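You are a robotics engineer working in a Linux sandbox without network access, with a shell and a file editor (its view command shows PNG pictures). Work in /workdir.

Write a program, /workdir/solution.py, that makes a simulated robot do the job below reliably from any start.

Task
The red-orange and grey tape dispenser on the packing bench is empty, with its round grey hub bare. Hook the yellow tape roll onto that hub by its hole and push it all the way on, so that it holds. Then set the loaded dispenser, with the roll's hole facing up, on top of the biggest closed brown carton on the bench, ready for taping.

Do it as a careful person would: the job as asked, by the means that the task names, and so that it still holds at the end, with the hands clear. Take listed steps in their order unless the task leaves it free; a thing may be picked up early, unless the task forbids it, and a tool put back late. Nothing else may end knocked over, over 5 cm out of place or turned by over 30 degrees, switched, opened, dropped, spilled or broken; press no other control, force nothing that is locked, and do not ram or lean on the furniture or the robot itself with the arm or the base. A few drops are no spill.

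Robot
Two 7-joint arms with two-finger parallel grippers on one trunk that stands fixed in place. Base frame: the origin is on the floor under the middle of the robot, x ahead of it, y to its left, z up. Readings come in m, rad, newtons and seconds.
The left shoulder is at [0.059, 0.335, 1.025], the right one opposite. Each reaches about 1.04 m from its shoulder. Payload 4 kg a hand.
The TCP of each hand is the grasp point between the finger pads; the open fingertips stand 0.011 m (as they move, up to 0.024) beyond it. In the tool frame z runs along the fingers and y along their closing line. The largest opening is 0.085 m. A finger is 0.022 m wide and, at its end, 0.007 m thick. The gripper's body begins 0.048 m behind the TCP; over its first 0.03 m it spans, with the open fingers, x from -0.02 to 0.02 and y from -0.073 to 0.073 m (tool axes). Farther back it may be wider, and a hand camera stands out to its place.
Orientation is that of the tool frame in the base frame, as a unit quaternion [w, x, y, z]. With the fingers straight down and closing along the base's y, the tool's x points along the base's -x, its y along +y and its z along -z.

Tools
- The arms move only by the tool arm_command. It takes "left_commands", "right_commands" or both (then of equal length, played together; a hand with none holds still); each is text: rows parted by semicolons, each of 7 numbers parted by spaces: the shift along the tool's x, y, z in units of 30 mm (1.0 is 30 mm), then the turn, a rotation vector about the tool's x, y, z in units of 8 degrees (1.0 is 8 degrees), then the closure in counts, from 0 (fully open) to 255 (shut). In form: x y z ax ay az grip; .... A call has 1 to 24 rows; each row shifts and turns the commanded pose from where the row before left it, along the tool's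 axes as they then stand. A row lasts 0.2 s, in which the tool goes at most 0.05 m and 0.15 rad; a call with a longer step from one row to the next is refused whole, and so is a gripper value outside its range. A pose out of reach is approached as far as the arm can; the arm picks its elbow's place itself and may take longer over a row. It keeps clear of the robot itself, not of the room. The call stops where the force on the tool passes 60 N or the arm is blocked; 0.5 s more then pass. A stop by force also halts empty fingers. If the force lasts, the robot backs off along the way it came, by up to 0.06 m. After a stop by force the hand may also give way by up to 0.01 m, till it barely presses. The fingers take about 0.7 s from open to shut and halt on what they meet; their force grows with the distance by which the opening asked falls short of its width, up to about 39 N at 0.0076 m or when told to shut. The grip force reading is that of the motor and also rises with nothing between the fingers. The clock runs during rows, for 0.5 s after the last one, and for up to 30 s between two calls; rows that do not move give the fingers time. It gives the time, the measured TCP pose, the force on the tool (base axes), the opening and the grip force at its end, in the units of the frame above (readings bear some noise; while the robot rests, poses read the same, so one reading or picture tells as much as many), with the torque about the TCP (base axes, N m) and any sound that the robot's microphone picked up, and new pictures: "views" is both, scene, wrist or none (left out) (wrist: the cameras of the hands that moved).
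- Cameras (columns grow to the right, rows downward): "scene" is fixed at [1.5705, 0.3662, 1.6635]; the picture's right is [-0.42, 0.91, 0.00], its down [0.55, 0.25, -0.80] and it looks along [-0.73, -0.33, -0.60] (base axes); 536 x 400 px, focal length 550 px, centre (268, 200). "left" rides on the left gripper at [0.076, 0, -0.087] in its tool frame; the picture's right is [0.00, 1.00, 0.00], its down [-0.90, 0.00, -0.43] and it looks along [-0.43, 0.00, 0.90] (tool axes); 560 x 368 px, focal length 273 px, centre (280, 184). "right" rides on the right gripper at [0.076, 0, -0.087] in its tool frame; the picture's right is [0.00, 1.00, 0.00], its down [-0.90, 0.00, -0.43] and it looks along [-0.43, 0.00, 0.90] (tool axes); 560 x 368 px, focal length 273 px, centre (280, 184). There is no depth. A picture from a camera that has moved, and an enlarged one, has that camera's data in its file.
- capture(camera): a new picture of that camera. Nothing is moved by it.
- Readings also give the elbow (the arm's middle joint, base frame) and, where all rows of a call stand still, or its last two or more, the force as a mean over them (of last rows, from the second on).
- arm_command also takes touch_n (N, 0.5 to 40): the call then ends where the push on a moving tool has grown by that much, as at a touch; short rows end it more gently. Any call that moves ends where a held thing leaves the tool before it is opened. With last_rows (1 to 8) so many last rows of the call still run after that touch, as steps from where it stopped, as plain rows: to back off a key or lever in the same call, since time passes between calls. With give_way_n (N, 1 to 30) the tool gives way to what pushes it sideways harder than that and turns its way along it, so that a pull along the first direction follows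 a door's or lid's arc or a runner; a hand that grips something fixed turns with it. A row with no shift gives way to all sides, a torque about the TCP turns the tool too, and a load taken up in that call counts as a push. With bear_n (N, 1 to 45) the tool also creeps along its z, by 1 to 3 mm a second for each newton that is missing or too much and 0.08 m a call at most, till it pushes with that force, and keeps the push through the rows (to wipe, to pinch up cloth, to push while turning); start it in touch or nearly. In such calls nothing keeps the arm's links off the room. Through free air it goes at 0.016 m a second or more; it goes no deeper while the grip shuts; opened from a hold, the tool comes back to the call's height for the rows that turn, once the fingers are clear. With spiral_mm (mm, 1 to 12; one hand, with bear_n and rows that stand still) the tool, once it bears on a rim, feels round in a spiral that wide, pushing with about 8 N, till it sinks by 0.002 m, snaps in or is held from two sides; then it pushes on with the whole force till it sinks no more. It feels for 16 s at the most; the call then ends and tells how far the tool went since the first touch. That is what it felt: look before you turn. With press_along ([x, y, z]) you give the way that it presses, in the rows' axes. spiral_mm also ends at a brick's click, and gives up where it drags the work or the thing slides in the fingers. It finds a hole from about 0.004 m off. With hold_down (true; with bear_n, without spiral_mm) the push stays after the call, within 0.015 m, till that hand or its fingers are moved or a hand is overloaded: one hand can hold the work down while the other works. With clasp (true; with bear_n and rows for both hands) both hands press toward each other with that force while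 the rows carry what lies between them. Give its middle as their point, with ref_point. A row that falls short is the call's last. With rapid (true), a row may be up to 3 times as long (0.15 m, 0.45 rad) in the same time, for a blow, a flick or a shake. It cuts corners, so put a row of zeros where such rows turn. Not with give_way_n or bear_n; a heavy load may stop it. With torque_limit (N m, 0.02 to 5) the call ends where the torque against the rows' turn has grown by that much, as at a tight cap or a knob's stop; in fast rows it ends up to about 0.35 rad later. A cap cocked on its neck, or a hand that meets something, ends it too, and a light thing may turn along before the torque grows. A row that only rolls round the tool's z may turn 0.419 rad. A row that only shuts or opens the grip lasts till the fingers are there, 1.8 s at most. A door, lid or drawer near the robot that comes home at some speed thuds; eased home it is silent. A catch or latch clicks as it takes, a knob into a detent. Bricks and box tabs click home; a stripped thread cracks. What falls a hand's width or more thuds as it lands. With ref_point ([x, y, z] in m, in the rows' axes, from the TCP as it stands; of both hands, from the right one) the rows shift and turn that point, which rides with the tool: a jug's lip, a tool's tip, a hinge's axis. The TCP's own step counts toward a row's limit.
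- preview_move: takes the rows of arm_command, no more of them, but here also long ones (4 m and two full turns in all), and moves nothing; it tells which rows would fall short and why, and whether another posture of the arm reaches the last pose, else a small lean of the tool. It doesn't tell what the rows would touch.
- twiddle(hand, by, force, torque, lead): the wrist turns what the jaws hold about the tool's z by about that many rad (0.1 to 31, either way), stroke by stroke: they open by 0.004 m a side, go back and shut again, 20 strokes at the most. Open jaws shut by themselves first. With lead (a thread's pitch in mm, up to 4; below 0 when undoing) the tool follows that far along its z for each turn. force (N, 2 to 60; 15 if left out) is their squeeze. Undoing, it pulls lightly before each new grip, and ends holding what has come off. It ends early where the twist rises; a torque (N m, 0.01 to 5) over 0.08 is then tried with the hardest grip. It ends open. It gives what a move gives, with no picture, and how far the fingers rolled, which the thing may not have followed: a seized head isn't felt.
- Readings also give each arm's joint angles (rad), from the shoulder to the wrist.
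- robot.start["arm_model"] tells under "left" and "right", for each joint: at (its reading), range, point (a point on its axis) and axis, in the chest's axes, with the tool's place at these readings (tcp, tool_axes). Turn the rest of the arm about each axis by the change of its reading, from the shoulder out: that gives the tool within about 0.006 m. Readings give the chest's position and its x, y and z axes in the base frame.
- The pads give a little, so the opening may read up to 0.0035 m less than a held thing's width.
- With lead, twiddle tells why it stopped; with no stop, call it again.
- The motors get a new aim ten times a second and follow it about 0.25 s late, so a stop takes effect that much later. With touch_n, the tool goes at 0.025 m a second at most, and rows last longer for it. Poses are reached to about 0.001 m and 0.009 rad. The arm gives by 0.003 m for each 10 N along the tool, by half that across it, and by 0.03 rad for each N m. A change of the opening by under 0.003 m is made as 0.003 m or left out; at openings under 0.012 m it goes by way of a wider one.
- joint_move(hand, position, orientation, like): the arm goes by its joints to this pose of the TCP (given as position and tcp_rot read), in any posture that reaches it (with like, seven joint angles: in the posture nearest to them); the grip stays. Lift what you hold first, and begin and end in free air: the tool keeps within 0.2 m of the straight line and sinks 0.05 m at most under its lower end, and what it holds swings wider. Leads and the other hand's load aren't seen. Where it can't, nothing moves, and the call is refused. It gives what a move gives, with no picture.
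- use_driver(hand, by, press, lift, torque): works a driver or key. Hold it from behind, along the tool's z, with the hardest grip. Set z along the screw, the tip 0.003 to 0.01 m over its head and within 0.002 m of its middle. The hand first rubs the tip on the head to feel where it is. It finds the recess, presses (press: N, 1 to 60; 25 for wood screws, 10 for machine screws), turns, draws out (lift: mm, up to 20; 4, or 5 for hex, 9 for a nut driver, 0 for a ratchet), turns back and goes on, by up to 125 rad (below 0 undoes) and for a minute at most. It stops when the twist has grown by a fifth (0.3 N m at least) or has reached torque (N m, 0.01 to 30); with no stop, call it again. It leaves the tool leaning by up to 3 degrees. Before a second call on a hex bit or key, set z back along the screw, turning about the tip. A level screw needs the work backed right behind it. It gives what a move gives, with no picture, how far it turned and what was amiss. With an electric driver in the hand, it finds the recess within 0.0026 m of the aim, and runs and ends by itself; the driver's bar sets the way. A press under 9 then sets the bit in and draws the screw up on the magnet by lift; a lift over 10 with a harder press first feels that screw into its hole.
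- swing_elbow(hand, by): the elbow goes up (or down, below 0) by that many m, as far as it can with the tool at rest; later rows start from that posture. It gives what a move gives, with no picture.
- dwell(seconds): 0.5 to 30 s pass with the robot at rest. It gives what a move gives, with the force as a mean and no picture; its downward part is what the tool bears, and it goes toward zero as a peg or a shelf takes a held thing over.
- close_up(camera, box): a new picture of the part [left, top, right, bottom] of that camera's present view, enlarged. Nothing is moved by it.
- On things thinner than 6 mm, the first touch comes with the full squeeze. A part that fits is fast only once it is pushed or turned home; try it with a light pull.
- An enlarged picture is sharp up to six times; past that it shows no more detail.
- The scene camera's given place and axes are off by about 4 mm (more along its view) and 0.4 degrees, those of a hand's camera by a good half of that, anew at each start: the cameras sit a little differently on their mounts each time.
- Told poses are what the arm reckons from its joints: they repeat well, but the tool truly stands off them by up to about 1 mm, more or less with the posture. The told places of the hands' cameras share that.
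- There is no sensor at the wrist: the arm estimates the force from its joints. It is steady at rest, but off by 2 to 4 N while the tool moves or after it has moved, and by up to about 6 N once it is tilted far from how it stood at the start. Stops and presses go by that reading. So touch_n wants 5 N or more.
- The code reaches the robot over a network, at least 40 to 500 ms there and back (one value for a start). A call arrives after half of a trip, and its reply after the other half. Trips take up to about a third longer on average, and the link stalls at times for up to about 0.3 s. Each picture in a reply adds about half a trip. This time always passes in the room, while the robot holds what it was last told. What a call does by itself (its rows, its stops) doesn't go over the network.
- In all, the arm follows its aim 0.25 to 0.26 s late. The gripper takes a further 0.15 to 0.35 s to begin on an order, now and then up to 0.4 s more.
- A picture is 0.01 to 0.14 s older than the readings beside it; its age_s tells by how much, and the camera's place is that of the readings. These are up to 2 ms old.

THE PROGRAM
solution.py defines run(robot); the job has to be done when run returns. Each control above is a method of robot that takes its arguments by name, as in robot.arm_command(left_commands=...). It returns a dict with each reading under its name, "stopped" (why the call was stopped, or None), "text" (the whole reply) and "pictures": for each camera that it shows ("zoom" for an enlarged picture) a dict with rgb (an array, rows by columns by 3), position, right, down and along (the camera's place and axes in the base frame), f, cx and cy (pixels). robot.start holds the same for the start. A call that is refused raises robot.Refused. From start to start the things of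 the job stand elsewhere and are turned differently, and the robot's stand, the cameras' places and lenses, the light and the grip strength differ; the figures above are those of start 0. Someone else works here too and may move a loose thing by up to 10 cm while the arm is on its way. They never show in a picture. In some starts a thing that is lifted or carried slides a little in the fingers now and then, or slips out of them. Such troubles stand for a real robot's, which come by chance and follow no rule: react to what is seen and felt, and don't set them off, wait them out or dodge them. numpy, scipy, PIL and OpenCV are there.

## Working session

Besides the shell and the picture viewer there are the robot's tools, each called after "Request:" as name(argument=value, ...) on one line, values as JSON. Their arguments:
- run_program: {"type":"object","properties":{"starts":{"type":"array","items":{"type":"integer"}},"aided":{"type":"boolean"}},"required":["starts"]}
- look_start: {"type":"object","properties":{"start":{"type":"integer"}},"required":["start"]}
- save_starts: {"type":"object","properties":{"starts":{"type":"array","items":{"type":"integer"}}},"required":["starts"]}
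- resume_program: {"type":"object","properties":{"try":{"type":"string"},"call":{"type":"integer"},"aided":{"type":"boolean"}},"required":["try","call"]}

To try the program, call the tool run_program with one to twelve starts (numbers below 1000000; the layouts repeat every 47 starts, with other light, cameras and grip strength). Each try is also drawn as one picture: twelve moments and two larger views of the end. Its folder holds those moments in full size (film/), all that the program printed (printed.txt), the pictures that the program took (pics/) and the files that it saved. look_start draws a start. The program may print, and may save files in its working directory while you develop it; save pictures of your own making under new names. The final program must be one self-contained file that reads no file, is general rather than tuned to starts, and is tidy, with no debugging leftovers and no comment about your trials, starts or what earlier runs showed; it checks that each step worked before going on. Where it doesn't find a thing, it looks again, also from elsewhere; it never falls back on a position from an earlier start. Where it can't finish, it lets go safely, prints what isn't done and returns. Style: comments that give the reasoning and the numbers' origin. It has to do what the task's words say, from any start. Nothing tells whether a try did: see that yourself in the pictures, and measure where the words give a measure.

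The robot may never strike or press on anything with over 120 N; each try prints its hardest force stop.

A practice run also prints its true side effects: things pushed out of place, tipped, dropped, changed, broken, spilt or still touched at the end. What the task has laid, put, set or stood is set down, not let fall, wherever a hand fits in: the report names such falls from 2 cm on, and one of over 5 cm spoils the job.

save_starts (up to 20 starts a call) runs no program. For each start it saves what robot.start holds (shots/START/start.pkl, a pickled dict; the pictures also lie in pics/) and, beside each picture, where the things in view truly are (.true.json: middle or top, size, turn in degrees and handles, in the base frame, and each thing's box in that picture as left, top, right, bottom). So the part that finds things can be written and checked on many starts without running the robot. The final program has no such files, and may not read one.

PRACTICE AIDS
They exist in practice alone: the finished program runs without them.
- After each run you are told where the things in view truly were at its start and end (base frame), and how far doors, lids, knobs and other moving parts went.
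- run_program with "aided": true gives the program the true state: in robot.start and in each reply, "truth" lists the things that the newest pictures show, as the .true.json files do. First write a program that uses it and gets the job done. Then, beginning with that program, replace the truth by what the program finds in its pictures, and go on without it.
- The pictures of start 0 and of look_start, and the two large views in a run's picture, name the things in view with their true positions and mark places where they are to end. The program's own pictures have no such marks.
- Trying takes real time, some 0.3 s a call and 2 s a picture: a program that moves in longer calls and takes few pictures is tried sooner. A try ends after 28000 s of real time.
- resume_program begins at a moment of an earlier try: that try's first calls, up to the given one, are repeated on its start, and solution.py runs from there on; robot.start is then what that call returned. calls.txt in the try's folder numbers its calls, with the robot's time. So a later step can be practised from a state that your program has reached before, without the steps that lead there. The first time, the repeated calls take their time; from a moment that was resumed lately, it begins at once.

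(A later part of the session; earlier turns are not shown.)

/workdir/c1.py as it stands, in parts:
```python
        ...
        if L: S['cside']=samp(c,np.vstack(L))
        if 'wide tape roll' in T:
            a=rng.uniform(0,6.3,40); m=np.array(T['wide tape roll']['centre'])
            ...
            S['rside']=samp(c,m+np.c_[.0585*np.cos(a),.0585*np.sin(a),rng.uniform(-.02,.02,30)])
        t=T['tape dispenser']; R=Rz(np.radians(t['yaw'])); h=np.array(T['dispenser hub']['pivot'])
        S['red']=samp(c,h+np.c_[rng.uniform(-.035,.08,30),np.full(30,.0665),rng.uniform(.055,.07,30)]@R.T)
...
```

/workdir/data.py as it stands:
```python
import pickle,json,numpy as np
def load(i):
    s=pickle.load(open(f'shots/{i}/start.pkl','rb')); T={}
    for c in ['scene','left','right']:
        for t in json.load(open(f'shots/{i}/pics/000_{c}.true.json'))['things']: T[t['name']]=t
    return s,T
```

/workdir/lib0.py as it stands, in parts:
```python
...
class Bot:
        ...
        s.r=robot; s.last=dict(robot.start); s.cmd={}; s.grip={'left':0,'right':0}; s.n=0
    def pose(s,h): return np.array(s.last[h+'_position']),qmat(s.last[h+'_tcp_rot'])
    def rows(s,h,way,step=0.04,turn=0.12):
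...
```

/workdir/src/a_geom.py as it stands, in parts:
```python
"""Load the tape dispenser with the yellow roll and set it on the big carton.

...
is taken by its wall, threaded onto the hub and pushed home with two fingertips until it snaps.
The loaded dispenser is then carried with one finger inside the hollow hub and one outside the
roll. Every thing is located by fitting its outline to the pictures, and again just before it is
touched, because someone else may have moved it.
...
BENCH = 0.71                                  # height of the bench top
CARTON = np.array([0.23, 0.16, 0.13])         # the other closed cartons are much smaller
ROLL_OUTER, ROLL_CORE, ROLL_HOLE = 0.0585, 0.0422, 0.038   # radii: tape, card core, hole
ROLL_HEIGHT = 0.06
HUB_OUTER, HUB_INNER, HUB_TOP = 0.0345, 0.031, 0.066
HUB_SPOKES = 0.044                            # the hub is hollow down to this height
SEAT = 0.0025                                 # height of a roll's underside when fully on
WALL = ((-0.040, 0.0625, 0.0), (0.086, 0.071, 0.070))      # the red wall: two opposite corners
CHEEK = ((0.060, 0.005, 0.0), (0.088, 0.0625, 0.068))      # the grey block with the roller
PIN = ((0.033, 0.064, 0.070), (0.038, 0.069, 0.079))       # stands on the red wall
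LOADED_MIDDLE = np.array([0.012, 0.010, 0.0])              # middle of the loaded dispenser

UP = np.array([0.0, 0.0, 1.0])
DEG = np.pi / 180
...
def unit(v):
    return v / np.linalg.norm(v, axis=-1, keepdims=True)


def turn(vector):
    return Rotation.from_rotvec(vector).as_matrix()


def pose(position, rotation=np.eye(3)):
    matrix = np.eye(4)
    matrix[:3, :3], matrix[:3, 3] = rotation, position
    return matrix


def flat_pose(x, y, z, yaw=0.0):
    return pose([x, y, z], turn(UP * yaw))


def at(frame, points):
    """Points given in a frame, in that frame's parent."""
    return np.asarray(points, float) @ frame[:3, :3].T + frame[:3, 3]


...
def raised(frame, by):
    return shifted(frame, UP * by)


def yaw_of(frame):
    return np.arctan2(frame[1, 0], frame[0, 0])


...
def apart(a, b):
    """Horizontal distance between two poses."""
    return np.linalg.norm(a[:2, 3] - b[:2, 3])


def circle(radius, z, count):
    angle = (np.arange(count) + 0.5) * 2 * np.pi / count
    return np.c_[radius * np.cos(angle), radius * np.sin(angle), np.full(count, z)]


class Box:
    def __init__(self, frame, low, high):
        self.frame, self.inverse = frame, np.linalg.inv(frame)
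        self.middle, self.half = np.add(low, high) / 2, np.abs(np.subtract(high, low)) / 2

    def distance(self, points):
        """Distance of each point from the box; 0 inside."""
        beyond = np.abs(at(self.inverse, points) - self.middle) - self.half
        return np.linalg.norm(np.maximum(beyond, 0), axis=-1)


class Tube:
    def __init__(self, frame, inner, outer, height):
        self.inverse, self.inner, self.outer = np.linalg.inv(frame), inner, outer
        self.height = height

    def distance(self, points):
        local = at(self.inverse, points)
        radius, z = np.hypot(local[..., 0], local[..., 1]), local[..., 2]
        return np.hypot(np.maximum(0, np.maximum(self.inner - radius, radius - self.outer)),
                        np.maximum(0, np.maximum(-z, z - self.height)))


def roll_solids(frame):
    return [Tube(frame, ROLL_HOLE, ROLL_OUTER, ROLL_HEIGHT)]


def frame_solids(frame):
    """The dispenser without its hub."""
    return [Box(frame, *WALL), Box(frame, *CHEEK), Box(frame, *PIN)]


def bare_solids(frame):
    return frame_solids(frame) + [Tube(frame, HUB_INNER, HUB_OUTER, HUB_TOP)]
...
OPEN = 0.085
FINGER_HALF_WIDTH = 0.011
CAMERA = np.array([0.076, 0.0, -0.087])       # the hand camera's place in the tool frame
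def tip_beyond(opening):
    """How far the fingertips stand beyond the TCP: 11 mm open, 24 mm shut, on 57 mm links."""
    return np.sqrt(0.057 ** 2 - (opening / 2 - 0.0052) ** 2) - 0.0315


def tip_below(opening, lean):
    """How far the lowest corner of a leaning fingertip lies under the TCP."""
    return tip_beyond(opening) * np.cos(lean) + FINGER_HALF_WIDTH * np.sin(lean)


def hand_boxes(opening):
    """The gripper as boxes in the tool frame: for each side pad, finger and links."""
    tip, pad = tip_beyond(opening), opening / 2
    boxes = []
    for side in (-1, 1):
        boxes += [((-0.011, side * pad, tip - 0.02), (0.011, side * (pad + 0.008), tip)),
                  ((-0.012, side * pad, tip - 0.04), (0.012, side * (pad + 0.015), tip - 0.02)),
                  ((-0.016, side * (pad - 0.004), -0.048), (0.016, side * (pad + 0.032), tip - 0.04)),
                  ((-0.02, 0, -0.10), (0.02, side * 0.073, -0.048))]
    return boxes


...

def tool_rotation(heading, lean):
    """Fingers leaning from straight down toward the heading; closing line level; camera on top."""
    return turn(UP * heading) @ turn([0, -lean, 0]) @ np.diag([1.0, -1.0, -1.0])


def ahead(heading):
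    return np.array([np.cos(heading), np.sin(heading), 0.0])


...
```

```bash
cd /workdir; python3 - <<'E'
import re
p='src/a_geom.py'; s=open(p).read()
s=s.replace('''LOADED_MIDDLE = np''','''FLAP = ((-0.064, 0.050, 0.0), (-0.040, 0.066, 0.062))      # clear plastic, at the wall's end
LOADED_MIDDLE = np''')
s=s.replace('''    return [Box(frame, *WALL), Box(frame, *CHEEK), Box(frame, *PIN)]''','''    return [Box(frame, *part) for part in (WALL, CHEEK, PIN, FLAP)]''')
s=s.replace('''        return np.linalg.norm(np.maximum(beyond, 0), axis=-1)
''','''        return np.linalg.norm(np.maximum(beyond, 0), axis=-1)

    def points(self):
        axes = np.linspace(self.middle - self.half, self.middle + self.half, 4).T
        return at(self.frame, np.stack(np.meshgrid(*axes), -1).reshape(-1, 3))
''')
s=s.replace('''        self.inverse, self.inner, self.outer = np.linalg.inv(frame), inner, outer
        self.height = height
''','''        self.frame, self.inverse = frame, np.linalg.inv(frame)
        self.inner, self.outer, self.height = inner, outer, height
''')
s=s.replace('''                        np.maximum(0, np.maximum(-z, z - self.height)))
''','''                        np.maximum(0, np.maximum(-z, z - self.height)))

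    def points(self):
        return at(self.frame, np.vstack([circle(self.outer, z, 24) for z in (0, self.height)]))


def points_of(solids):
    return np.vstack([solid.points() for solid in solids])


def gap(points, solids):
    return min((solid.distance(points).min() for solid in solids), default=np.inf)
''')
a=s.index('def hand_boxes'); b=s.index('def tool_rotation')
s=s[:a]+'''def finger_solids(tool, opening):
    """For each side of the gripper: the pad, the finger, its links and the knuckle."""
    tip, pad = tip_beyond(opening), opening / 2
    parts = [(0.011, pad, pad + 0.008, tip - 0.02, tip),
             (0.012, pad, pad + 0.015, tip - 0.04, tip - 0.02),
             (0.016, pad - 0.004, pad + 0.032, -0.048, tip - 0.04),
             (0.02, 0, 0.073, -0.10, -0.048)]
    return [Box(tool, (-x, side * inner, back), (x, side * outer, front))
            for x, inner, outer, back, front in parts for side in (-1, 1)]


def hand_points(opening):
    """Points all over the gripper, its camera and the wrist behind it, in the tool frame."""
    solids = finger_solids(np.eye(4), opening) + [Box(pose(CAMERA), [-0.027] * 3, [0.027] * 3)]
    wrist = [circle(0.047, -z, 16) for z in np.arange(0.10, 0.36, 0.02)]
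    return np.vstack([points_of(solids)] + wrist)


'''+s[b:]
a=s.index('def ahead')
s=s[:a]
open(p,'w').write(s)
E
cat > src/b_vision.py <<'E'
# ---- Pictures ------------------------------------------------------------------------------
# The part of the bench that the arms can work on, searched in cells of 4 mm.
CELL = 0.004
GRID = np.stack(np.meshgrid(np.arange(0.44, 1.20, CELL), np.arange(-0.56, 0.70, CELL),
                            indexing="ij"), -1)


def project(picture, points):
    """Column and row of points in a picture; far outside it for points behind the camera."""
    offset = np.asarray(points) - picture["position"]
    depth = np.maximum(offset @ picture["along"], 1e-3)
    across = np.stack([offset @ picture["right"], offset @ picture["down"]], -1)
    return across * (picture["f"] / depth)[..., None] + [picture["cx"], picture["cy"]]


def sample(image, pixels):
    """Values at a two-dimensional array of pixel places; 0 outside the image."""
    pixels = np.clip(pixels - 0.5, -9, 9999).astype(np.float32)   # pixel 0 spans 0 to 1
    return cv2.remap(image, pixels, None, cv2.INTER_LINEAR, borderValue=0)


def on_plane(z):
    return np.dstack([GRID, np.full(GRID.shape[:2], z)])


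def wood_colour(picture):
    """The colour of the lit bench top in a wide picture: that camera's white balance."""
    rgb = sample(picture["rgb"], project(picture, on_plane(BENCH))).reshape(-1, 3).astype(float)
    red, green, blue = rgb.T
    rgb = rgb[(blue > 0.3 * red) & (blue < 0.7 * red) & (green > 0.7 * red)]
    if len(rgb) < 500:
        return None
    return np.median(rgb[rgb[:, 0] >= np.percentile(rgb[:, 0], 40)], axis=0)


def silhouette(picture, solids):
    """Marks the pixels that solids cover, each taken as convex."""
    mask = np.zeros(picture["rgb"].shape[:2], np.uint8)
    for solid in solids:
        corners = np.clip(project(picture, solid.points()), -9999, 9999).astype(np.int32)
        cv2.fillConvexPoly(mask, cv2.convexHull(corners), 1)
    return mask


class View:
    """A picture with maps (0 to 1) of the things' colours and of where no finger is in the way."""

    def __init__(self, picture, wood, fingers=()):
        self.picture, self.eye = picture, np.asarray(picture["position"], float)
        self.rgb = cv2.GaussianBlur(picture["rgb"].astype(np.float32), (0, 0), 0.8)
        relative = (self.rgb + 3) / (wood + 3).astype(np.float32)
        total = relative.sum(axis=2)
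        blue = relative[..., 2] / total
        # Wood, lit or shaded, has hue 0 +- 0.01; the carton 0.03, the red wall over 0.1 and the
        # tape -0.1. The term 0.29 takes out the wood's own change from pale to dark grain.
        hue = (relative[..., 0] - relative[..., 1]) / total + 0.29 * (blue - 1 / 3)
        lit = np.clip((total - 0.25) / 0.2, 0, 1)              # colour is noise in the dark

        def ramp(value, low, high):
            return np.clip((value - low) / (high - low), 0, 1)

        coloured = ramp(blue, 0.48, 0.42)
        self.maps = {"yellow": ramp(hue, -0.025, -0.075) * lit * coloured,
                     "red": ramp(hue, 0.07, 0.17),
                     "brown": ramp(hue, 0.008, 0.022) * ramp(hue, 0.15, 0.10) * coloured,
                     "grey": ramp(blue, 0.42, 0.52),
                     "wood": ramp(np.abs(hue), 0.025, 0.015) * ramp(blue, 0.45, 0.41) * lit}
        self.open = cv2.erode(1 - silhouette(picture, fingers), np.ones((7, 7)), borderValue=0)
        self.maps = {colour: image * self.open for colour, image in self.maps.items()}
        self.maps["light"] = np.log(total)

    def pixels(self, points):
        return project(self.picture, points)

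    def sees(self, points, solids):
        """Which points lie in the picture with nothing on the line of sight."""
        seen = sample(self.open, self.pixels(points)[None])[0] > 0
        sight = self.eye - points
        steps = np.arange(0.002, 0.25, 0.003)                  # finer than the thinnest wall
        line = points[:, None] + unit(sight)[:, None] * steps[:, None]
        before_camera = steps < np.linalg.norm(sight, axis=1)[:, None]
        for solid in solids:
            seen &= ~np.any((solid.distance(line) == 0) & before_camera, axis=1)
        return seen

    def from_above(self, image, z):
        """A map of the picture as it lies on the level plane at height z."""
        return sample(image, self.pixels(on_plane(z)))


# ---- Outlines ------------------------------------------------------------------------------
# An outline is a list of (colour, points, tangents, inward) in the thing's frame, as seen from an
# eye in that frame: the colour's map rises across the edge in the inward direction.
def ring_edge(colour, radius, z, inward, count, keep=None):
    points = circle(radius, z, count)
    radial = unit(points * [1, 1, 0])
    chosen = np.ones(count, bool) if keep is None else keep(points, radial)
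    return colour, points[chosen], np.cross(UP, radial)[chosen], -inward * radial[chosen]


def box_edges(colour, low, high, eye, spacing):
    """The silhouette of a box: the edges between a face that is seen and one that is not."""
    corners, edges = np.array([low, high], float), []
    facing = [(eye < corners[0]), (eye > corners[1])]
    for along in range(3):
        a, b = (along + 1) % 3, (along + 2) % 3
        for i, j in np.ndindex(2, 2):
            if facing[i][a] != facing[j][b]:
                length = corners[1, along] - corners[0, along]
                count = max(int(length / spacing), 1)
                points = np.zeros((count, 3))
                points[:, along] = corners[0, along] + (np.arange(count) + 0.5) * length / count
                points[:, a], points[:, b] = corners[i, a], corners[j, b]
                edges.append((colour, points, np.tile(np.eye(3)[along], (count, 1)),
                              unit(corners.mean(axis=0) - points)))
    return edges


def tape_edges(eye, foot):
    top = foot + ROLL_HEIGHT

    def side_seen(points, radial):
        return np.sum((eye - points) * radial, axis=1) > 0

    return [ring_edge("yellow", ROLL_OUTER, top, 1, 72, lambda *a: ~side_seen(*a)),
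            ring_edge("yellow", ROLL_OUTER, foot + 0.001, 1, 72, side_seen),
            ring_edge("yellow", ROLL_CORE, top, -1, 60)]


def roll_outline(eye):
    """The hole's lower rim fixes the tilt, and is what has to meet the hub."""
    return tape_edges(eye, 0.0) + [ring_edge("light", ROLL_HOLE, ROLL_HEIGHT, -1, 60),
                                   ring_edge("any", ROLL_HOLE, 0.0, 1, 72)]


def bare_outline(eye):
    return box_edges("red", *WALL, eye, 0.004) + [ring_edge("light", HUB_INNER, HUB_TOP, -1, 48),
                                                  ring_edge("any", HUB_OUTER, HUB_TOP, 1, 48)]


def loaded_outline(eye):
    return box_edges("red", *WALL, eye, 0.004) + tape_edges(eye, SEAT)


def carton_outline(eye):
    x, y, z = CARTON * [0.5, 0.5, 1] - 0.002                   # its edges are rounded by 2 mm
    return box_edges("brown", (-x, -y, 0), (x, y, z), eye, 0.006)


# ---- Finding a thing in a picture ----------------------------------------------------------
SLIDING, LEVEL, FREE = [0, 1, 5], [0, 1, 2, 5], [0, 1, 2, 3, 4, 5]   # of x, y, z and three turns
ALL_ROUND = np.arange(0, 360, 8) * DEG


def nudged(frame, step):
    """A pose after a small shift and a small turn about its own origin, both in base axes."""
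    return pose(frame[:3, 3] + step[:3], turn(step[3:]) @ frame[:3, :3])


def patch(low, high):
    """Points that fill a level rectangle."""
    axes = [np.arange(a + CELL / 2, b, CELL) for a, b in zip(low, high)]
    return np.stack(np.meshgrid(*axes), -1).reshape(-1, 2)


def annulus(inner, outer):
    points = patch((-outer, -outer), (outer, outer))
    radius = np.linalg.norm(points, axis=1)
    return points[(radius >= inner) & (radius <= outer)]


class Thing:
    """How a thing looks and where it can be pinched.

    Each of its `parts` is (colour, height, points in its frame, weight); `ring` is the wall to
    pinch: (inner radius, outer radius, top, how deep a finger may go inside).
    """

    def __init__(self, name, solids, outline, parts, yaws, ring=None):
        self.name, self.solids, self.outline = name, solids, outline
        self.parts, self.yaws, self.ring = parts, yaws, ring

    def search(self, view, level):
        """The three poses on a level at which most parts show their colours, best first."""
        reach = int(max(np.linalg.norm(part[2], axis=1).max() for part in self.parts) / CELL) + 2
        scores = np.zeros((len(self.yaws),) + GRID.shape[:2], np.float32)
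        for colour, height, points, weight in self.parts:
            image = view.from_above(view.maps[colour], level + height)
            for score, yaw in zip(scores, self.yaws):
                cells = np.rint(points @ turn(UP * yaw)[:2, :2].T / CELL).astype(int) + reach
                kernel = np.zeros((2 * reach + 1,) * 2, np.float32)
                np.add.at(kernel, tuple(cells.T), weight / len(points))
                score += cv2.filter2D(image, -1, kernel, borderType=cv2.BORDER_CONSTANT)
        best, poses = scores.max(axis=0), []
        while len(poses) < 3 and best.max() > 0.45:
            i, j = np.unravel_index(best.argmax(), best.shape)
            poses.append(flat_pose(*GRID[i, j], level, self.yaws[scores[:, i, j].argmax()]))
            best[np.linalg.norm(GRID - GRID[i, j], axis=2) < 0.06] = 0
        return poses

    def edges(self, view, frame, others, window):
        """The visible outline: colours, points, normals and how far off the edges lie (px)."""
        edges = [e for e in self.outline(at(np.linalg.inv(frame), view.eye)) if len(e[1])]
        colours = np.concatenate([[e[0]] * len(e[1]) for e in edges])
        points, tangents, inward = (np.vstack([e[k] for e in edges]) for k in (1, 2, 3))
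        seen = view.sees(at(frame, points), self.solids(frame) + list(others))
        if seen.sum() < 30:
            return None
        colours, points, tangents, inward = (a[seen] for a in (colours, points, tangents, inward))
        pixels = view.pixels(at(frame, points))
        along = unit(view.pixels(at(frame, points + 1e-3 * tangents)) - pixels)
        normals = along[:, ::-1] * [1, -1]
        toward = view.pixels(at(frame, points + 1e-3 * inward)) - pixels
        normals *= np.where(np.sum(toward * normals, axis=1) < 0, -1, 1)[:, None]

        # The picture's gradient says where an edge lies; the step in colour, whether it is ours.
        offsets = np.arange(-window - 2, window + 2.01, 0.5)
        line = pixels[:, None] + offsets[:, None] * normals[:, None]
        rgb = sample(view.rgb, line)
        strength = np.linalg.norm(rgb[:, 5:-3] - rgb[:, 3:-5], axis=2)
        for colour in set(colours) - {"any"}:
            rows = colours == colour
            value = sample(view.maps[colour], line[rows])
            step = (value[:, 8:] - value[:, :-8]) / (0.2 if colour == "light" else 0.5)
            strength[rows] *= np.clip(step, 0, 1) ** 2
        offsets = offsets[4:-4]
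        best = np.argmax(np.sqrt(strength) * (1 - 0.5 * (offsets / window) ** 2), axis=1)
        rows, best = np.arange(len(best)), np.clip(best, 1, len(offsets) - 2)
        near = strength[rows[:, None], best[:, None] + [-1, 0, 1]]
        curve = np.minimum(near[:, 0] - 2 * near[:, 1] + near[:, 2], -1e-6)
        off = offsets[best] + np.clip(0.25 * (near[:, 0] - near[:, 2]) / curve, -0.5, 0.5)
        return colours, points, normals, np.where(near[:, 1] > 2.5, off, np.nan)   # over the grain

    def fit(self, view, frame, others=(), freedom=SLIDING, within=0.012):
        """Moves a pose, at first up to `within` off, till the outline lies on the picture's edges.

        Returns the pose and its support: the share of the visible outline that lies on an edge.
        """
        scale = view.picture["f"] / np.linalg.norm(at(frame, UP * 0.05) - view.eye)   # px per m
        size = np.array([1, 1, 1, 15, 15, 15])[freedom] * 1e-3   # steps that move a rim by 1 mm
        for window in np.geomspace(max(within * scale, 4.0), 3.0, 7):
            found = self.edges(view, frame, others, window)
            if found is None:
                return frame, 0.0
            points, normals, off = (a[np.isfinite(found[3])] for a in found[1:])
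            pixels = view.pixels(at(frame, points))
            slopes = np.stack([np.sum((view.pixels(at(nudged(frame, np.eye(6)[k] * s), points))
                                       - pixels) * normals, axis=1)
                               for k, s in zip(freedom, size)], axis=1)
            step = np.zeros(len(freedom))
            for spread in np.geomspace(window, max(window / 5, 0.7), 6):
                weighted = slopes.T * (1 + ((off - slopes @ step) / spread) ** 2) ** -2   # robust
                step = np.linalg.solve(weighted @ slopes + 0.05 * np.eye(len(step)), weighted @ off)
            change = np.zeros(6)
            change[freedom] = step * size
            frame = nudged(frame, change)
        found = self.edges(view, frame, others, 4.0)
        if found is None:
            return frame, 0.0
        colours, on_edge = found[0], np.abs(np.nan_to_num(found[3], nan=9)) < max(1.5, 0.0015 * scale)
        # A colour that is missing altogether rules the thing out: a lone roll is no dispenser.
        shares = [2 * on_edge[colours == colour].mean() for colour in set(colours) - {"any"}
                  if np.sum(colours == colour) >= 15]
        return frame, min(shares + [on_edge.mean()])

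    def find(self, view, level, others=()):
        fits = [self.fit(view, guess, others, within=0.015) for guess in self.search(view, level)]
        return max(fits, key=lambda found: found[1], default=(None, 0.0))


WALL_PATCH = patch(WALL[0][:2], WALL[1][:2])
TAPE_PATCH = annulus(ROLL_CORE + 0.002, ROLL_OUTER - 0.002)
HUB_PATCH = annulus(0, HUB_OUTER)
CARTON_PATCH = patch(-CARTON[:2] / 2, CARTON[:2] / 2)
HUB_DEPTH = HUB_TOP - HUB_SPOKES - 0.003

ROLL = Thing("roll", roll_solids, roll_outline,
             [("yellow", ROLL_HEIGHT, TAPE_PATCH, 1.0), ("yellow", ROLL_HEIGHT, HUB_PATCH, -1.0)],
             [0.0], (ROLL_HOLE, ROLL_OUTER, ROLL_HEIGHT, 0.025))
BARE = Thing("dispenser", bare_solids, bare_outline,
             [("red", 0.068, WALL_PATCH, 0.45), ("red", 0.04, WALL_PATCH, 0.15),
              ("grey", HUB_TOP, HUB_PATCH, 0.4),
              ("grey", 0.068, patch((0.062, 0.025), (0.082, 0.06)), 0.1),
              ("wood", 0.068, WALL_PATCH, -0.4), ("grey", 0.068, WALL_PATCH, -0.4)],
             ALL_ROUND, (HUB_INNER, HUB_OUTER, HUB_TOP, HUB_DEPTH))
LOADED = Thing("loaded dispenser", loaded_solids, loaded_outline,
               [("red", 0.068, WALL_PATCH, 0.4), ("yellow", SEAT + ROLL_HEIGHT, TAPE_PATCH, 0.5),
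                ("grey", HUB_TOP, HUB_PATCH, 0.2), ("yellow", HUB_TOP, HUB_PATCH, -0.5)],
               ALL_ROUND, (HUB_INNER, ROLL_OUTER, HUB_TOP, HUB_DEPTH))
BIG_CARTON = Thing("big carton", carton_solids, carton_outline,
                   [("brown", CARTON[2], CARTON_PATCH, 0.5), ("brown", 0.0, CARTON_PATCH, 0.5),
                    ("wood", CARTON[2], CARTON_PATCH, -0.5)], ALL_ROUND[ALL_ROUND < np.pi])


class Clutter:
    """Whatever else stands on the bench, taken to be as tall as the open carton's flaps."""
    TOP = BENCH + 0.2

    def __init__(self, views, known):
        bare, other, floor = np.zeros((3,) + GRID.shape[:2], bool)
        for view in views:
            seen = view.from_above(view.open & (1 - silhouette(view.picture, known)), BENCH) > 0
            wood, grey = (view.from_above(view.maps[c], BENCH) > 0.5 for c in ("wood", "grey"))
            bare |= seen & wood
            floor |= seen & grey
            other |= seen & ~wood & ~grey
        under_known = np.any([s.distance(on_plane(BENCH + 0.01)) < 0.04 for s in known], axis=0)
        self.to_clutter = self.distances(other & ~bare & ~floor & ~under_known)
        self.to_bench_edge = self.distances(~bare & ~under_known)

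    @staticmethod
    def distances(cells):
        """Each cell's distance from the marked ones, less specks and lines under 2 cm wide."""
        cells = cv2.morphologyEx(cells.astype(np.uint8), cv2.MORPH_OPEN, np.ones((5, 5)))
        return cv2.distanceTransform(1 - cells, cv2.DIST_L2, 5) * CELL

    @staticmethod
    def cells(points):
        index = np.rint((points[..., :2] - GRID[0, 0]) / CELL).astype(int)
        return tuple(np.clip(index, 0, np.array(GRID.shape[:2]) - 1).T)

    def distance(self, points):
        return np.hypot(self.to_clutter[self.cells(points)], np.maximum(points[:, 2] - self.TOP, 0))

    def bare_radius(self, spot):
        """How far round a spot the bench top goes on with nothing unknown on it."""
        return self.to_bench_edge[self.cells(spot)]


E
cat > vt.py <<'E'
import pickle,time,sys,json,glob,os
exec(''.join(open(f).read() for f in sorted(glob.glob('src/[a-y]_*.py'))))
from data import load
def qmat(q): return Rotation.from_quat([q[1],q[2],q[3],q[0]]).as_matrix()
def mkview(o,cam,wood):
    hid=[]
    if cam!='scene': hid=finger_solids(pose(o[cam+'_position'],qmat(o[cam+'_tcp_rot'])),o[cam+'_width'])
    return View(o['pictures'][cam],wood,hid)
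def draw(im,view,frame,thing,k=1,col=None,others=()):
    f=thing.edges(view,frame,others,4.0)
    if f is None: return
    for p,o in zip(view.pixels(at(frame,f[1])),f[3]):
        cv2.circle(im,(int(p[0]*k),int(p[1]*k)),1,col or ((0,255,0) if abs(o)<1.5 else (255,0,255)),-1)
def wrap(a,m=360): return (a+m/2)%m-m/2
E
cat > t1.py <<'E'
exec(open('vt.py').read())
for i in range(int(sys.argv[1]),47,2):
    s,T=load(i); out=f'{i:2d}'; t0=time.time()
    for cam in ['scene','left','right']:
        v=mkview(s,cam,wood_colour(s['pictures'][cam])); out+=' ||'
        for th,n,m in [(ROLL,'wide tape roll',0),(BARE,'dispenser hub',360),(BIG_CARTON,'big carton',180)]:
            F,q=th.find(v,BENCH)
            if F is None: out+='|      -      '; continue
            e=np.linalg.norm(F[:2,3]-T[n]['centre'][:2])*1000 if n in T else -1
            y=wrap(yaw_of(F)/DEG-T['tape dispenser' if m==360 else n]['yaw'],m) if m else 0
            out+=f'|{e:4.0f}{y:4.0f} {q:.2f}'
        F,q=LOADED.find(v,BENCH); out+=f'|{q:.2f}'
    print(out,f'{time.time()-t0:.1f}s')
E
export OMP_NUM_THREADS=1; (python3 t1.py 0 > v/o0.txt &  python3 t1.py 1 > v/o1.txt; wait); sort -n v/o0.txt v/o1.txt
```

```text
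 0 |||  10   0 0.68|   8  -0 0.82|  18  -3 0.00|0.00 |||   3   0 0.91|      -      |      -      |0.00 |||   7   0 0.87|   8   0 0.74|  15 -11 0.00|0.00 10.8s
 1 |||   6   0 0.56|   6   1 0.78|   4   0 0.00|0.00 |||   1   0 0.86|      -      |  23 -36 0.00|0.00 |||      -      | 379 130 0.00|   4   0 0.00|0.00 10.6s
 2 |||  -1   0 0.70|   8  -3 0.52|  15   0 0.00|0.00 |||  -1   0 0.83|   4  -0 0.82|      -      |0.00 |||      -      |   3  -1 0.72|  30 -24 0.00|0.07 10.7s
 3 |||  -1   0 0.66|   7   1 0.58|   8   1 0.00|0.00 |||  -1   0 0.89|   3  -3 0.85|  44  65 0.00|0.00 |||  -1   0 0.60|   9  -0 0.57|  10   1 0.00|0.00 10.3s
 4 |||  -1   0 0.79|  12  -0 0.84|  15  -3 0.00|0.00 |||  -1   0 0.93|   8 -71 0.37|  25  45 0.00|0.00 |||      -      |      -      |   7  -3 0.00|0.00 9.9s
 5 |||  13   0 0.63|  18   2 0.87|  23   3 0.00|0.00 |||   3   0 0.83|   1  23 0.74|      -      |0.00 |||   9   0 0.77|   4  -6 0.72|  35  67 0.00|0.00 10.3s
 6 |||  -1   0 0.78|   9   1 0.72|  13   5 0.00|0.00 |||  -1   0 0.83|   5  -0 0.65|      -      |0.00 |||  -1   0 0.77|   4  -1 0.69|   0  -3 0.00|0.00 9.8s
 7 |||  -1   0 0.65|   6  -3 0.83|  11   0 0.00|0.00 |||  -1   0 0.75|   4  -2 0.66|      -      |0.00 |||  -1   0 0.78|   6  -3 0.66|  11   0 0.00|0.00 9.8s
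 8 |||   6   0 0.77|   6   1 0.86|   5   2 0.00|0.00 |||   4   0 0.77|   4  -0 0.83|      -      |0.00 |||   0   0 0.73|   2  -0 0.78|  43 -74 0.00|0.05 10.4s
 9 |||  -1   0 0.86|  15   0 0.83|   8   2 0.00|0.02 |||  -1   0 0.76|   2  -2 0.77|      -      |0.65 |||      -      |   4  -1 0.77|   8  -6 0.00|0.00 10.0s
10 |||  13   0 0.66|  12  -0 0.58|  20   3 0.00|0.00 |||   2   0 0.87|  38  20 0.30|  35 -45 0.00|0.00 |||      -      |   3  -0 0.73|   7  -5 0.00|0.00 9.3s
11 |||  -1   0 0.69|   5  -2 0.84|   4  -4 0.00|0.00 |||  -1   0 0.89|  10  -3 0.73|      -      |0.00 |||  -1   0 0.71|   6  -1 0.82|  11  -4 0.00|0.00 9.6s
12 |||   8   0 0.63|   6  -0 0.70|   9   2 0.00|0.00 |||   2   0 0.81|   6  -5 0.62|      -      |0.00 |||      -      |   5  -0 0.72|  44  54 0.00|0.00 9.8s
13 |||  13   0 0.87|  12  -0 0.64|  21   4 0.00|0.16 |||   3   0 0.92|  13   1 0.68|      -      |0.09 |||   8   0 0.73| 580 161 0.00|  11  -4 0.00|0.00 10.7s
14 |||  12   0 0.78|   6   9 0.66| 768  -7 0.00|0.00 |||   4   0 0.83|      -      |      -      |0.00 |||      -      |   4   0 0.65|  16  69 0.00|0.00 9.8s
15 |||   5   0 0.75|   4  -2 0.81|  12  -1 0.00|0.00 |||   3   0 0.88|   3  -1 0.57|      -      |0.00 |||      -      |  48  11 0.23|      -      |0.00 10.5s
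16 |||  -1   0 0.64|   2  -2 0.82|   3   4 0.00|0.00 |||  -1   0 0.74|   5   0 0.73|  17  52 0.00|0.00 |||  -1   0 0.81|      -      |   6  -4 0.00|0.00 10.4s
17 |||  -1   0 0.81|   8  -1 0.86|   4  -4 0.00|0.00 |||  -1   0 0.75|   2  -0 0.85|      -      |0.00 |||  -1   0 0.71|   4  -1 0.62|   5   4 0.00|0.00 11.0s
18 |||   7   0 0.67|   7  -1 0.80|   6   0 0.00|0.00 |||   3   0 0.84|      -      |      -      |0.00 |||   8   0 0.93|   8  -1 0.81|  42  40 0.00|0.00 11.0s
19 |||   3   0 0.63|   4  -1 0.72|   9  -1 0.00|0.00 |||   0   0 0.86|  32 -21 0.35|   5  -1 0.00|0.00 |||   4   0 0.79|      -      |   1  -1 0.00|0.57 10.4s
20 |||   6   0 0.78|   0   3 0.77|   7  -4 0.00|0.00 |||   4   0 0.89|   2  -2 0.70|      -      |0.00 |||   3   0 0.93|   2  -1 0.65|   8  -4 0.00|0.00 10.4s
21 |||  -1   0 0.71|  18  -4 0.78|  30  -3 0.00|0.00 |||  -1   0 0.83|   3   1 0.76|      -      |0.00 |||  -1   0 0.77|   8  -2 0.67|  51 -55 0.00|0.00 10.3s
22 |||   5   0 0.66|   3  -1 0.77|   6   2 0.00|0.00 |||   3   0 0.95|  61 -40 0.38|      -      |0.00 |||      -      |      -      |   7   2 0.00|0.00 10.1s
23 |||  -1   0 0.78|   9   1 0.65|   4   1 0.00|0.15 |||  -1   0 0.82|   4  -0 0.76|      -      |0.00 |||  -1   0 0.79|      -      |  14   9 0.00|0.04 10.0s
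24 |||   5   0 0.80|   3  -1 0.62|  13  -1 0.00|0.00 |||   3   0 0.83|   1  -1 0.83|  17 -49 0.00|0.00 |||      -      |   8  -1 0.73|   3  -1 0.00|0.00 10.3s
25 |||  -1   0 0.59|   6   1 0.62|   3  -1 0.00|0.00 |||  -1   0 0.84|   2  -2 0.78|  37 -17 0.00|0.00 |||      -      |      -      |   3  -1 0.00|0.00 10.4s
26 |||  -1   0 0.72|   8  -3 0.78|   7  -3 0.00|0.17 |||  -1   0 0.89|   5  -1 0.86|      -      |0.15 |||  -1   0 0.73|      -      |      -      |0.00 11.2s
27 |||  -1   0 0.90|   9  -0 0.85|   7   2 0.00|0.00 |||  -1   0 0.77|   9  -0 0.65|      -      |0.00 |||      -      |   2   1 0.56|  64  54 0.00|0.00 11.6s
28 |||  -1   0 0.76|  11   1 0.70| 653 -66 0.00|0.00 |||  -1   0 0.81|  24 -99 0.32|      -      |0.00 |||  -1   0 0.80|      -      |  57  10 0.00|0.00 11.3s
29 |||  -1   0 0.69|   4   0 0.78|  10   2 0.00|0.00 |||  -1   0 0.81|   7  -6 0.77|      -      |0.00 |||  -1   0 0.75|      -      |  31  34 0.00|0.00 10.7s
30 |||   4   0 0.79|   7   0 0.73|   9  -1 0.00|0.00 |||   6   0 0.87|      -      |  49 -25 0.00|0.00 |||      -      |   4  -5 0.81|   8  -1 0.00|0.00 11.0s
31 |||   3   0 0.79|   2  -0 0.76|  15  -3 0.00|0.00 |||   3   0 0.92|      -      |  35 -35 0.00|0.00 |||      -      |   3   0 0.82|   9   1 0.00|0.00 11.1s
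32 |||  -1   0 0.56|   1  -0 0.59|   6  -4 0.00|0.00 |||  -1   0 0.79|  19 -52 0.56|      -      |0.00 |||  -1   0 0.75|   3  -1 0.84|  18 -12 0.00|0.00 12.7s
33 |||   8   0 0.69|   5   1 0.79|   5  -1 0.00|0.00 |||   4   0 0.93|  47  46 0.29|      -      |0.00 |||   3   0 0.95|      -      |   9   7 0.00|0.00 12.8s
34 |||  -1   0 0.87|   2  -1 0.71| 747   7 0.00|0.00 |||  -1   0 0.73|  12  -4 0.75|      -      |0.00 |||  -1   0 0.98|      -      |      -      |0.00 13.6s
35 |||   8   0 0.69|   6   1 0.80|  13   3 0.00|0.00 |||   2   0 0.87|   6  -0 0.79|      -      |0.00 |||   4   0 0.83|   5  -0 0.77|   8   3 0.00|0.00 14.0s
36 |||  10   0 0.64|  12  -3 0.82|  20   3 0.00|0.00 |||   5   0 0.88|  66 -63 0.32|      -      |0.00 |||      -      |   8  -4 0.69|   1   3 0.00|0.00 15.8s
37 |||  -1   0 0.68|   9  -1 0.80|   8   2 0.00|0.00 |||  -1   0 0.73|      -      |      -      |0.00 |||      -      |   2  -2 0.56|      -      |0.00 13.6s
38 |||  13   0 0.72|  12   1 0.70|   8   2 0.00|0.00 |||   2   0 0.83|      -      |      -      |0.00 |||      -      |      -      |      -      |0.00 14.7s
39 |||   6   0 0.72|   4  -2 0.77|  17   1 0.00|0.00 |||   4   0 0.89|   1  -0 0.77|      -      |0.00 |||   1   0 0.73|      -      |   3   1 0.00|0.00 14.2s
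40 |||  -1   0 0.66|   6  -0 0.82|   6  -3 0.00|0.00 |||  -1   0 0.71|   4   2 0.69|  65 -35 0.00|0.00 |||      -      |   4  -0 0.71|  15  -3 0.00|0.00 15.9s
41 |||   6   0 0.79|   8  -0 0.70|  14  -7 0.00|0.00 |||   4   0 0.79|  10   3 0.63|      -      |0.00 |||   7   0 0.91|      -      |  14   9 0.00|0.00 15.1s
42 |||   4   0 0.82|   6  -0 0.67|   1   6 0.00|0.00 |||   6   0 0.89|  10   2 0.72|      -      |0.00 |||   5   0 0.98|      -      |  13 -50 0.00|0.00 15.9s
43 |||  -1   0 0.77|   5  -1 0.79|   4   2 0.00|0.00 |||  -1   0 0.79|   6  -0 0.86|  16 -46 0.00|0.00 |||  -1   0 0.93|   2  -2 0.82|   6   2 0.00|0.00 15.9s
44 |||  -1   0 0.81|   2  -1 0.80|   2  -1 0.00|0.00 |||  -1   0 0.78|   9  -2 0.71|      -      |0.00 |||  -1   0 0.81|      -      |      -      |0.00 14.0s
45 |||  -1   0 0.73|   8  -0 0.81|   6  -5 0.00|0.00 |||  -1   0 0.79|   1  -2 0.79|      -      |0.00 |||  -1   0 0.91|      -      |   8  63 0.00|0.00 13.2s
46 |||   9   0 0.62|   9   1 0.60|   6  -3 0.00|0.00 |||   4   0 0.88|      -      |      -      |0.00 |||   4   0 0.87|   1  -0 0.74|   4  -3 0.00|0.00 13.8s
```

```bash
cd /workdir; python3 - <<'E'
p='src/a_geom.py'; s=open(p).read()
s=s.replace('''CARTON = np.array([0.23, 0.16, 0.13])         # the other closed cartons are much smaller''','''CARTON = np.array([0.226, 0.156, 0.128])      # the other closed cartons are much smaller''')
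open(p,'w').write(s)
p='src/b_vision.py'; s=open(p).read()
s=s.replace('''    x, y, z = CARTON * [0.5, 0.5, 1] - 0.002                   # its edges are rounded by 2 mm
    return box_edges("brown", (-x, -y, 0), (x, y, z), eye, 0.006)''','''    return box_edges("brown", CARTON * [-0.5, -0.5, 0], CARTON * [0.5, 0.5, 1], eye, 0.006)''')
s=s.replace('''    def fit(self, view, frame, others=(), freedom=SLIDING, within=0.012):''','''    def fit(self, view, frame, others=(), freedom=SLIDING, within=0.012, needed=()):''')
s=s.replace('''        Returns the pose and its support: the share of the visible outline that lies on an edge.
''','''        Returns the pose and its support: the share of the visible outline that lies on an edge.
        The `needed` colours have to be in sight.
''')
a=s.index('        colours, on_edge = found[0]'); b=s.index('WALL_PATCH =')
s=s[:a]+'''        colours, off = found[0], np.nan_to_num(found[3], nan=np.inf)
        on_edge = np.abs(off) < max(1.5, 0.0015 * scale)
        # A colour that is missing altogether rules the thing out: a lone roll is no dispenser.
        shares = [2 * on_edge[colours == colour].sum() / max(np.sum(colours == colour), 20)
                  for colour in ("red", "yellow", "brown", "light")
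                  if colour in needed or np.sum(colours == colour) >= 20]
        return frame, min(shares + [on_edge.mean()])

    def find(self, view, level, others=()):
        needed = {edge[0] for edge in self.outline(UP)}
        fits = [self.fit(view, guess, others, within=0.015, needed=needed)
                for guess in self.search(view, level)]
        return max(fits, key=lambda found: found[1], default=(None, 0.0))


'''+s[b:]
open(p,'w').write(s)
E
cat > src/c_arm.py <<'E'
# ---- The arms ------------------------------------------------------------------------------
WRIST = 0.3095                # from the wrist's centre to the TCP, by robot.start["arm_model"]
REACH = 0.72                  # shoulder to wrist: 0.735 with the elbow straight, less a reserve
ELBOW_UP = [0.0, 0.4, 0.0, 1.6, 0.0, 0.5, 0.0]    # leaves every joint far from its limits
TOUCH = 7.0                   # clear of the force reading's own error of up to 4 N


class Setback(Exception):
    """A step did not work. The job goes on from a fresh look at the bench."""


class Load:
    """What a hand holds: the thing, the tool's pose in its frame, and where it was taken from."""

    def __init__(self, thing, hold, origin, width):
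        self.thing, self.hold, self.origin, self.width = thing, hold, origin, width

    def frame(self, tool):
        return tool @ np.linalg.inv(self.hold)


class Arm:
    def __init__(self, robot, hand):
        self.robot, self.hand = robot, hand
        side = 1 if hand == "left" else -1
        self.shoulder = np.array([0.059, 0.335 * side, 1.025])
        # Out of the other arm's way, with the camera on the middle of the bench.
        self.rest = pose([0.58, 0.38 * side, 1.06], tool_rotation(-15 * DEG * side, 40 * DEG))
        self.opening, self.load, self.heard_snap = OPEN, None, False
        self.read(robot.start)
        self.aim = self.tool                  # rows count from the commanded pose, not the true one

    def read(self, reply):
        w, x, y, z = reply[self.hand + "_tcp_rot"]
        self.tool = pose(reply[self.hand + "_position"], Rotation.from_quat([x, y, z, w]).as_matrix())
        self.width = reply[self.hand + "_width"]
        self.heard_snap |= any("heard" in line and ("snap" in line or "click" in line)
                               for line in reply["text"].splitlines())

    def stretch(self, tool):
        return np.linalg.norm(at(tool, -WRIST * UP) - self.shoulder)

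    def heading_to(self, frame):
        return np.arctan2(frame[1, 3] - self.shoulder[1], frame[0, 3] - self.shoulder[0])

    def unfold(self):
        """Goes to the rest pose by the joints, which also gives the arm a good posture."""
        x, y, z, w = Rotation.from_matrix(self.rest[:3, :3]).as_quat().tolist()
        self.read(self.robot.joint_move(hand=self.hand, position=self.rest[:3, 3].tolist(),
                                        orientation=[w, x, y, z], like=ELBOW_UP))
        self.aim = self.tool

    def play(self, rows, **options):
        """Plays rows of shifts and turns. Tells whether they ended at a touch that was asked for."""
        closure = int(round(255 * (1 - self.opening / OPEN)))
        for first in range(0, len(rows), 24):
            text = "; ".join(" ".join(f"{value:.4f}" for value in row) + f" {closure}"
                             for row in rows[first:first + 24])
            reply = self.robot.arm_command(**{self.hand + "_commands": text}, **options)
            self.read(reply)
            stopped = reply["stopped"]
            if stopped or "bear_n" in options or "out of reach" in reply["text"]:
                self.aim = self.tool
            if self.load and (self.width < self.load.width / 2 or "left the tool" in (stopped or "")):
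                name, self.load = self.load.thing.name, None
                raise Setback(f"the {name} slipped out of the fingers")
            if stopped and options:
                return True
            if stopped:
                raise Setback(f"the {self.hand} arm stopped: {stopped}")
        return False

    def go(self, goal, step=0.04, **options):
        """Moves the tool in a straight line, by at most `step` and 0.12 rad in a row."""
        start, self.aim = self.aim[:3, :3], self.aim.copy()
        shift = goal[:3, 3] - self.aim[:3, 3]
        twist = Rotation.from_matrix(start.T @ goal[:3, :3]).as_rotvec()
        length = max(np.linalg.norm(shift) / step, np.linalg.norm(twist) / 0.12)
        if length < 0.005:
            return False
        count, self.aim = int(np.ceil(length)), goal
        rows = [np.r_[shift @ start @ turn(twist * k / count) / 0.03, twist / (8 * DEG)] / count
                for k in range(count)]
        touched = self.play(rows, **options)
        if not touched and np.linalg.norm(self.tool[:3, 3] - goal[:3, 3]) > 0.004:
            self.aim = self.tool              # more than the servo's 1 mm: the reckoning is off
        return touched

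    def feel(self, goal, step=0.004):
        """Moves slowly and stops at a touch, so that the 0.25 s lag adds only a few newtons."""
        return self.go(goal, step, touch_n=TOUCH)

    def press_down(self, force):
        self.play(np.zeros((8, 6)), bear_n=force, press_along=(-self.tool[2, :3]).tolist())

    def jaws(self, opening):
        if opening != self.opening:
            self.opening, self.load = opening, None
            self.play(np.zeros((1, 6)))


# ---- Choosing how to stand -----------------------------------------------------------------
# The hand leans away from the robot: that carries it farther than the arm reaches with the fingers
# straight down. Past 55 degrees its body would meet the roll.
LEANS = np.arange(20, 56, 5) * DEG
PLAY = 0.022                  # jaws wider than the wall: 11 mm a side covers any error of sight


def pinches(thing):
    """The ways to pinch a thing's ring wall: the tool's pose in its frame, and the width."""
    inner, outer, top, room = thing.ring
    for lean in LEANS:
        depth = min(room, 0.030 * np.cos(lean))               # 30 mm of the 37 mm long pad
        span = 2 * FINGER_HALF_WIDTH * np.cos(lean) + depth * np.tan(lean)   # of pad under the rim
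        width = outer - np.sqrt(inner ** 2 - (span / 2) ** 2)  # the inner pad is a chord
        back = tip_beyond(width) * np.sin(lean) - depth * np.tan(lean) / 2   # centres that chord
        for side in (-1, 1):
            tcp = [-back, side * (outer - width / 2), top - depth + tip_below(width, lean)]
            yield pose(tcp, tool_rotation(0, lean)), width


def pushes():
    """The ways to set both open fingertips on the roll's face, one on each side of the hole."""
    for lean in LEANS:
        back = tip_beyond(OPEN) * np.sin(lean) - FINGER_HALF_WIDTH * np.cos(lean)
        yield pose([-back, 0, ROLL_HEIGHT + tip_below(OPEN, lean)], tool_rotation(0, lean))


def gazes(distance):
    """The ways to have a frame's origin in the upper half of the picture, clear of the fingers."""
    for lean in LEANS:
        rotation = tool_rotation(0, lean)
        sight = turn([0, -18 * DEG, 0]) @ UP                  # the camera's axis is at 25 degrees
        yield pose(-rotation @ (CAMERA + distance * sight), rotation)


def stance(arm, frame, hold, opening, solids, clutter, rise):
    """The easiest turn of a hold about a frame's axis, as (effort, tool pose).

    The hand has to clear the solids, and the arm to reach there and `rise` above it. Each term of
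    the effort is 1 where it begins to be awkward; an impossible stance has infinite effort.
    """
    points, best = hand_points(opening), (np.inf, None)
    for yaw in ALL_ROUND:
        tool = frame @ flat_pose(0, 0, 0, yaw) @ hold
        heading = np.arctan2(tool[0, 1], -tool[1, 1])         # square to the closing line
        swing = np.angle(np.exp(1j * (heading - arm.heading_to(frame))))
        lean = np.arccos(np.clip(-tool[2, 2], -1, 1))
        stretch = max(arm.stretch(tool), arm.stretch(raised(tool, rise)))
        if abs(swing) > 60 * DEG or stretch > REACH or abs(tool[2, 1]) > 0.5:
            continue
        effort = ((swing / (35 * DEG)) ** 2 + ((lean - 25 * DEG) / (20 * DEG)) ** 2
                  + (max(stretch - 0.66, 0) / 0.045) ** 2)
        if effort < best[0]:
            placed = at(tool, points)
            room = min(gap(placed, solids), placed[:, 2].min() - BENCH)
            effort += (max(0.022 - room, 0) / 0.008) ** 2 + 4 * (gap(placed, [clutter]) < 0.01)
            if room > 0.005 and effort < best[0]:
                best = effort, tool
    return best


E
cat > src/d_job.py <<'E'
# ---- The job -------------------------------------------------------------------------------
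SEEN = 0.5                    # right fits have a support of 0.55 to 0.95, wrong ones under 0.4
HOVER = 0.06                  # this far over its goal, a hand clears the thing and sees all of it
MARGIN = 0.018                # kept between a moving hand or load and everything else
# A roll in the hand goes on till the inner finger is at the hub's rim: 25 mm of it stay above.
THREADED = HUB_TOP + 0.025 - ROLL_HEIGHT
CARTON_TOP = BENCH + CARTON[2]


class Job:
    def __init__(self, robot):
        self.robot = robot
        self.arms = [Arm(robot, "left"), Arm(robot, "right")]
        self.wood = {camera: wood_colour(picture)
                     for camera, picture in robot.start["pictures"].items()}
        self.where = {}                       # the poses of the things that no hand holds
        self.clutter = None
        self.roll_is_fast = False

    # -- Seeing --
    def view(self, arm=None):
        """A new picture from a hand's camera, or from the scene camera."""
        camera = arm.hand if arm else "scene"
        picture = self.robot.capture(camera=camera)["pictures"][camera]
        if self.wood.get(camera) is None:
            self.wood[camera] = wood_colour(picture)
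        wood = next((w for w in [self.wood[camera], *self.wood.values()] if w is not None), None)
        if wood is None:
            raise Setback("the bench top isn't in sight")
        return View(picture, wood, finger_solids(arm.tool, arm.width) if arm else ())

    def solids(self, *leave_out):
        return [solid for thing, frame in self.where.items() if thing not in leave_out
                for solid in thing.solids(frame)]

    def screens(self, thing):
        """Everything that may hide a thing: the other things, lying or held."""
        return self.solids(thing) + [solid for arm in self.arms if arm.load
                                     for solid in arm.load.thing.solids(arm.load.frame(arm.tool))]

    def spot(self, view, found):
        """Searches a view for all things, and keeps in `found` the best sighting of each."""
        for thing, level in ((BIG_CARTON, BENCH), (ROLL, BENCH), (BARE, BENCH), (LOADED, BENCH),
                             (BARE, CARTON_TOP), (LOADED, CARTON_TOP)):
            frame, support = thing.find(view, level)
            if support > SEEN and level > BENCH:               # that needs the carton under it
                support *= BIG_CARTON in found and apart(frame, found[BIG_CARTON][0]) < 0.14
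            if support > found.get(thing, (None, SEEN))[1]:
                found[thing] = frame, support

    def survey(self):
        """Finds the things from the three cameras' usual places, then from others if need be."""
        self.where, found, views = {}, {}, []
        for fresh in self.lookouts():
            views += fresh
            for view in fresh:
                self.spot(view, found)
            if BIG_CARTON in found and (LOADED in found or (ROLL in found and BARE in found)):
                break
        else:
            missing = [thing.name for thing in (ROLL, BARE, BIG_CARTON) if thing not in found]
            raise Setback("not found: " + ", ".join(missing))
        things = (LOADED, BIG_CARTON) if LOADED in found else (ROLL, BARE, BIG_CARTON)
        self.where = {thing: found[thing][0] for thing in things}
        self.clutter = Clutter(views, self.solids())

    def lookouts(self):
        yield [self.view()] + [self.view(arm) for arm in self.arms]
        for forward, inward, lean in ((0.22, 0.2, 40), (0.0, 0.3, 20), (0.15, -0.05, 30)):
            for arm in self.arms:
                shift = [forward, -inward * np.sign(arm.shoulder[1]), 0]
                arm.go(pose(arm.rest[:3, 3] + shift, tool_rotation(0, lean * DEG)))
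                view = self.view(arm)
                arm.go(arm.rest)
                yield [view]

    def follow(self, thing, view, freedom=SLIDING):
        """Brings a thing's pose up to date. Tells whether it was still about where it had been."""
        before, others = self.where[thing], self.screens(thing)
        level = BENCH if before[2, 3] < BENCH + 0.05 else CARTON_TOP
        frame, support = thing.fit(view, before, others, freedom, within=0.02)
        if support < SEEN:
            frame, support = thing.find(view, level, others)
        if support < SEEN:
            frame, support = thing.find(self.view(), level, others)
            if support < SEEN:
                raise Setback(f"the {thing.name} is no longer where it was")
            self.where[thing] = frame
            return False
        self.where[thing] = frame
        return apart(frame, before) < 0.02

    def check_hold(self, arm, view):
        """Measures how the load sits in the fingers now: it may have slid."""
        load = arm.load
        fits = [load.thing.fit(view, load.frame(arm.tool), (), FREE, within)
                for within in (0.004, 0.012)]
        frame, support = max(fits, key=lambda found: found[1])
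        if support < SEEN:
            raise Setback(f"the {load.thing.name} doesn't sit in the fingers as it should")
        load.hold = np.linalg.inv(frame) @ arm.tool

    # -- Moving --
    def travel(self, arm, goal):
        """Goes up, across and down, no higher than it takes to pass everything."""
        for other in self.arms:
            if other is not arm and apart(other.aim, other.rest) > 0.05:
                self.withdraw(other)
        self.pass_over(arm, goal)

    def pass_over(self, arm, goal):
        points = hand_points(arm.width)
        if arm.load:
            points = np.vstack([points, points_of(arm.load.thing.solids(arm.load.frame(np.eye(4))))])
        start, obstacles = arm.aim, self.solids() + [self.clutter]
        twist = Rotation.from_matrix(start[:3, :3].T @ goal[:3, :3]).as_rotvec()
        for lowest in np.arange(min(start[2, 3], goal[2, 3]), 1.1, 0.01):
            a, b = (raised(end, max(lowest - end[2, 3], 0)) for end in (start, goal))
            way = np.vstack([at(pose(a[:3, 3] * (1 - t) + b[:3, 3] * t, a[:3, :3] @ turn(twist * t)),
                                points) for t in np.linspace(0, 1, 20)])
            if min(gap(way, obstacles), way[:, 2].min() - BENCH) > MARGIN:
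                break
        if apart(start, goal) < 0.012:                         # a mere correction needs no detour
            a = b = goal
        for waypoint in (a, b, goal):
            arm.go(waypoint, 0.025 if arm.load else 0.04)

    def withdraw(self, arm):
        self.pass_over(arm, arm.rest)

    def obstacles(self, thing):
        """What a hand at this thing has to clear: the other things and the dispenser's frame."""
        dispenser = [frame_solids(self.where[t]) for t in (BARE, LOADED) if t in self.where]
        return self.solids(thing, BARE, LOADED) + sum(dispenser, [])

    def plan(self, thing, source, target):
        """The easiest way to carry a thing, as (effort, arm, tool pose at the source, width)."""
        best = (np.inf, None, None, None)
        rise = max(target[2, 3] - source[2, 3], 0) + HOVER
        here = self.obstacles(thing) if thing is ROLL else self.solids(ROLL if thing is LOADED else None, BARE, LOADED) + frame_solids(source)
        there = self.obstacles(thing) if thing is ROLL else self.solids(BARE, LOADED)
        for arm in self.arms:
            for hold, width in pinches(thing):
                effort, tool = stance(arm, source, hold, width + PLAY, here, self.clutter, rise)
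                if effort < best[0]:
                    effort += stance(arm, target, hold, width + PLAY, there, self.clutter, HOVER)[0]
                    if effort < best[0]:
                        best = effort, arm, tool, width
        return best
E
python3 - <<'E'
exec(open('/workdir/vt.py').read().replace("'src/","'/workdir/src/").replace('from data import load',''))
print('ok')
E
```

```text
ok
```

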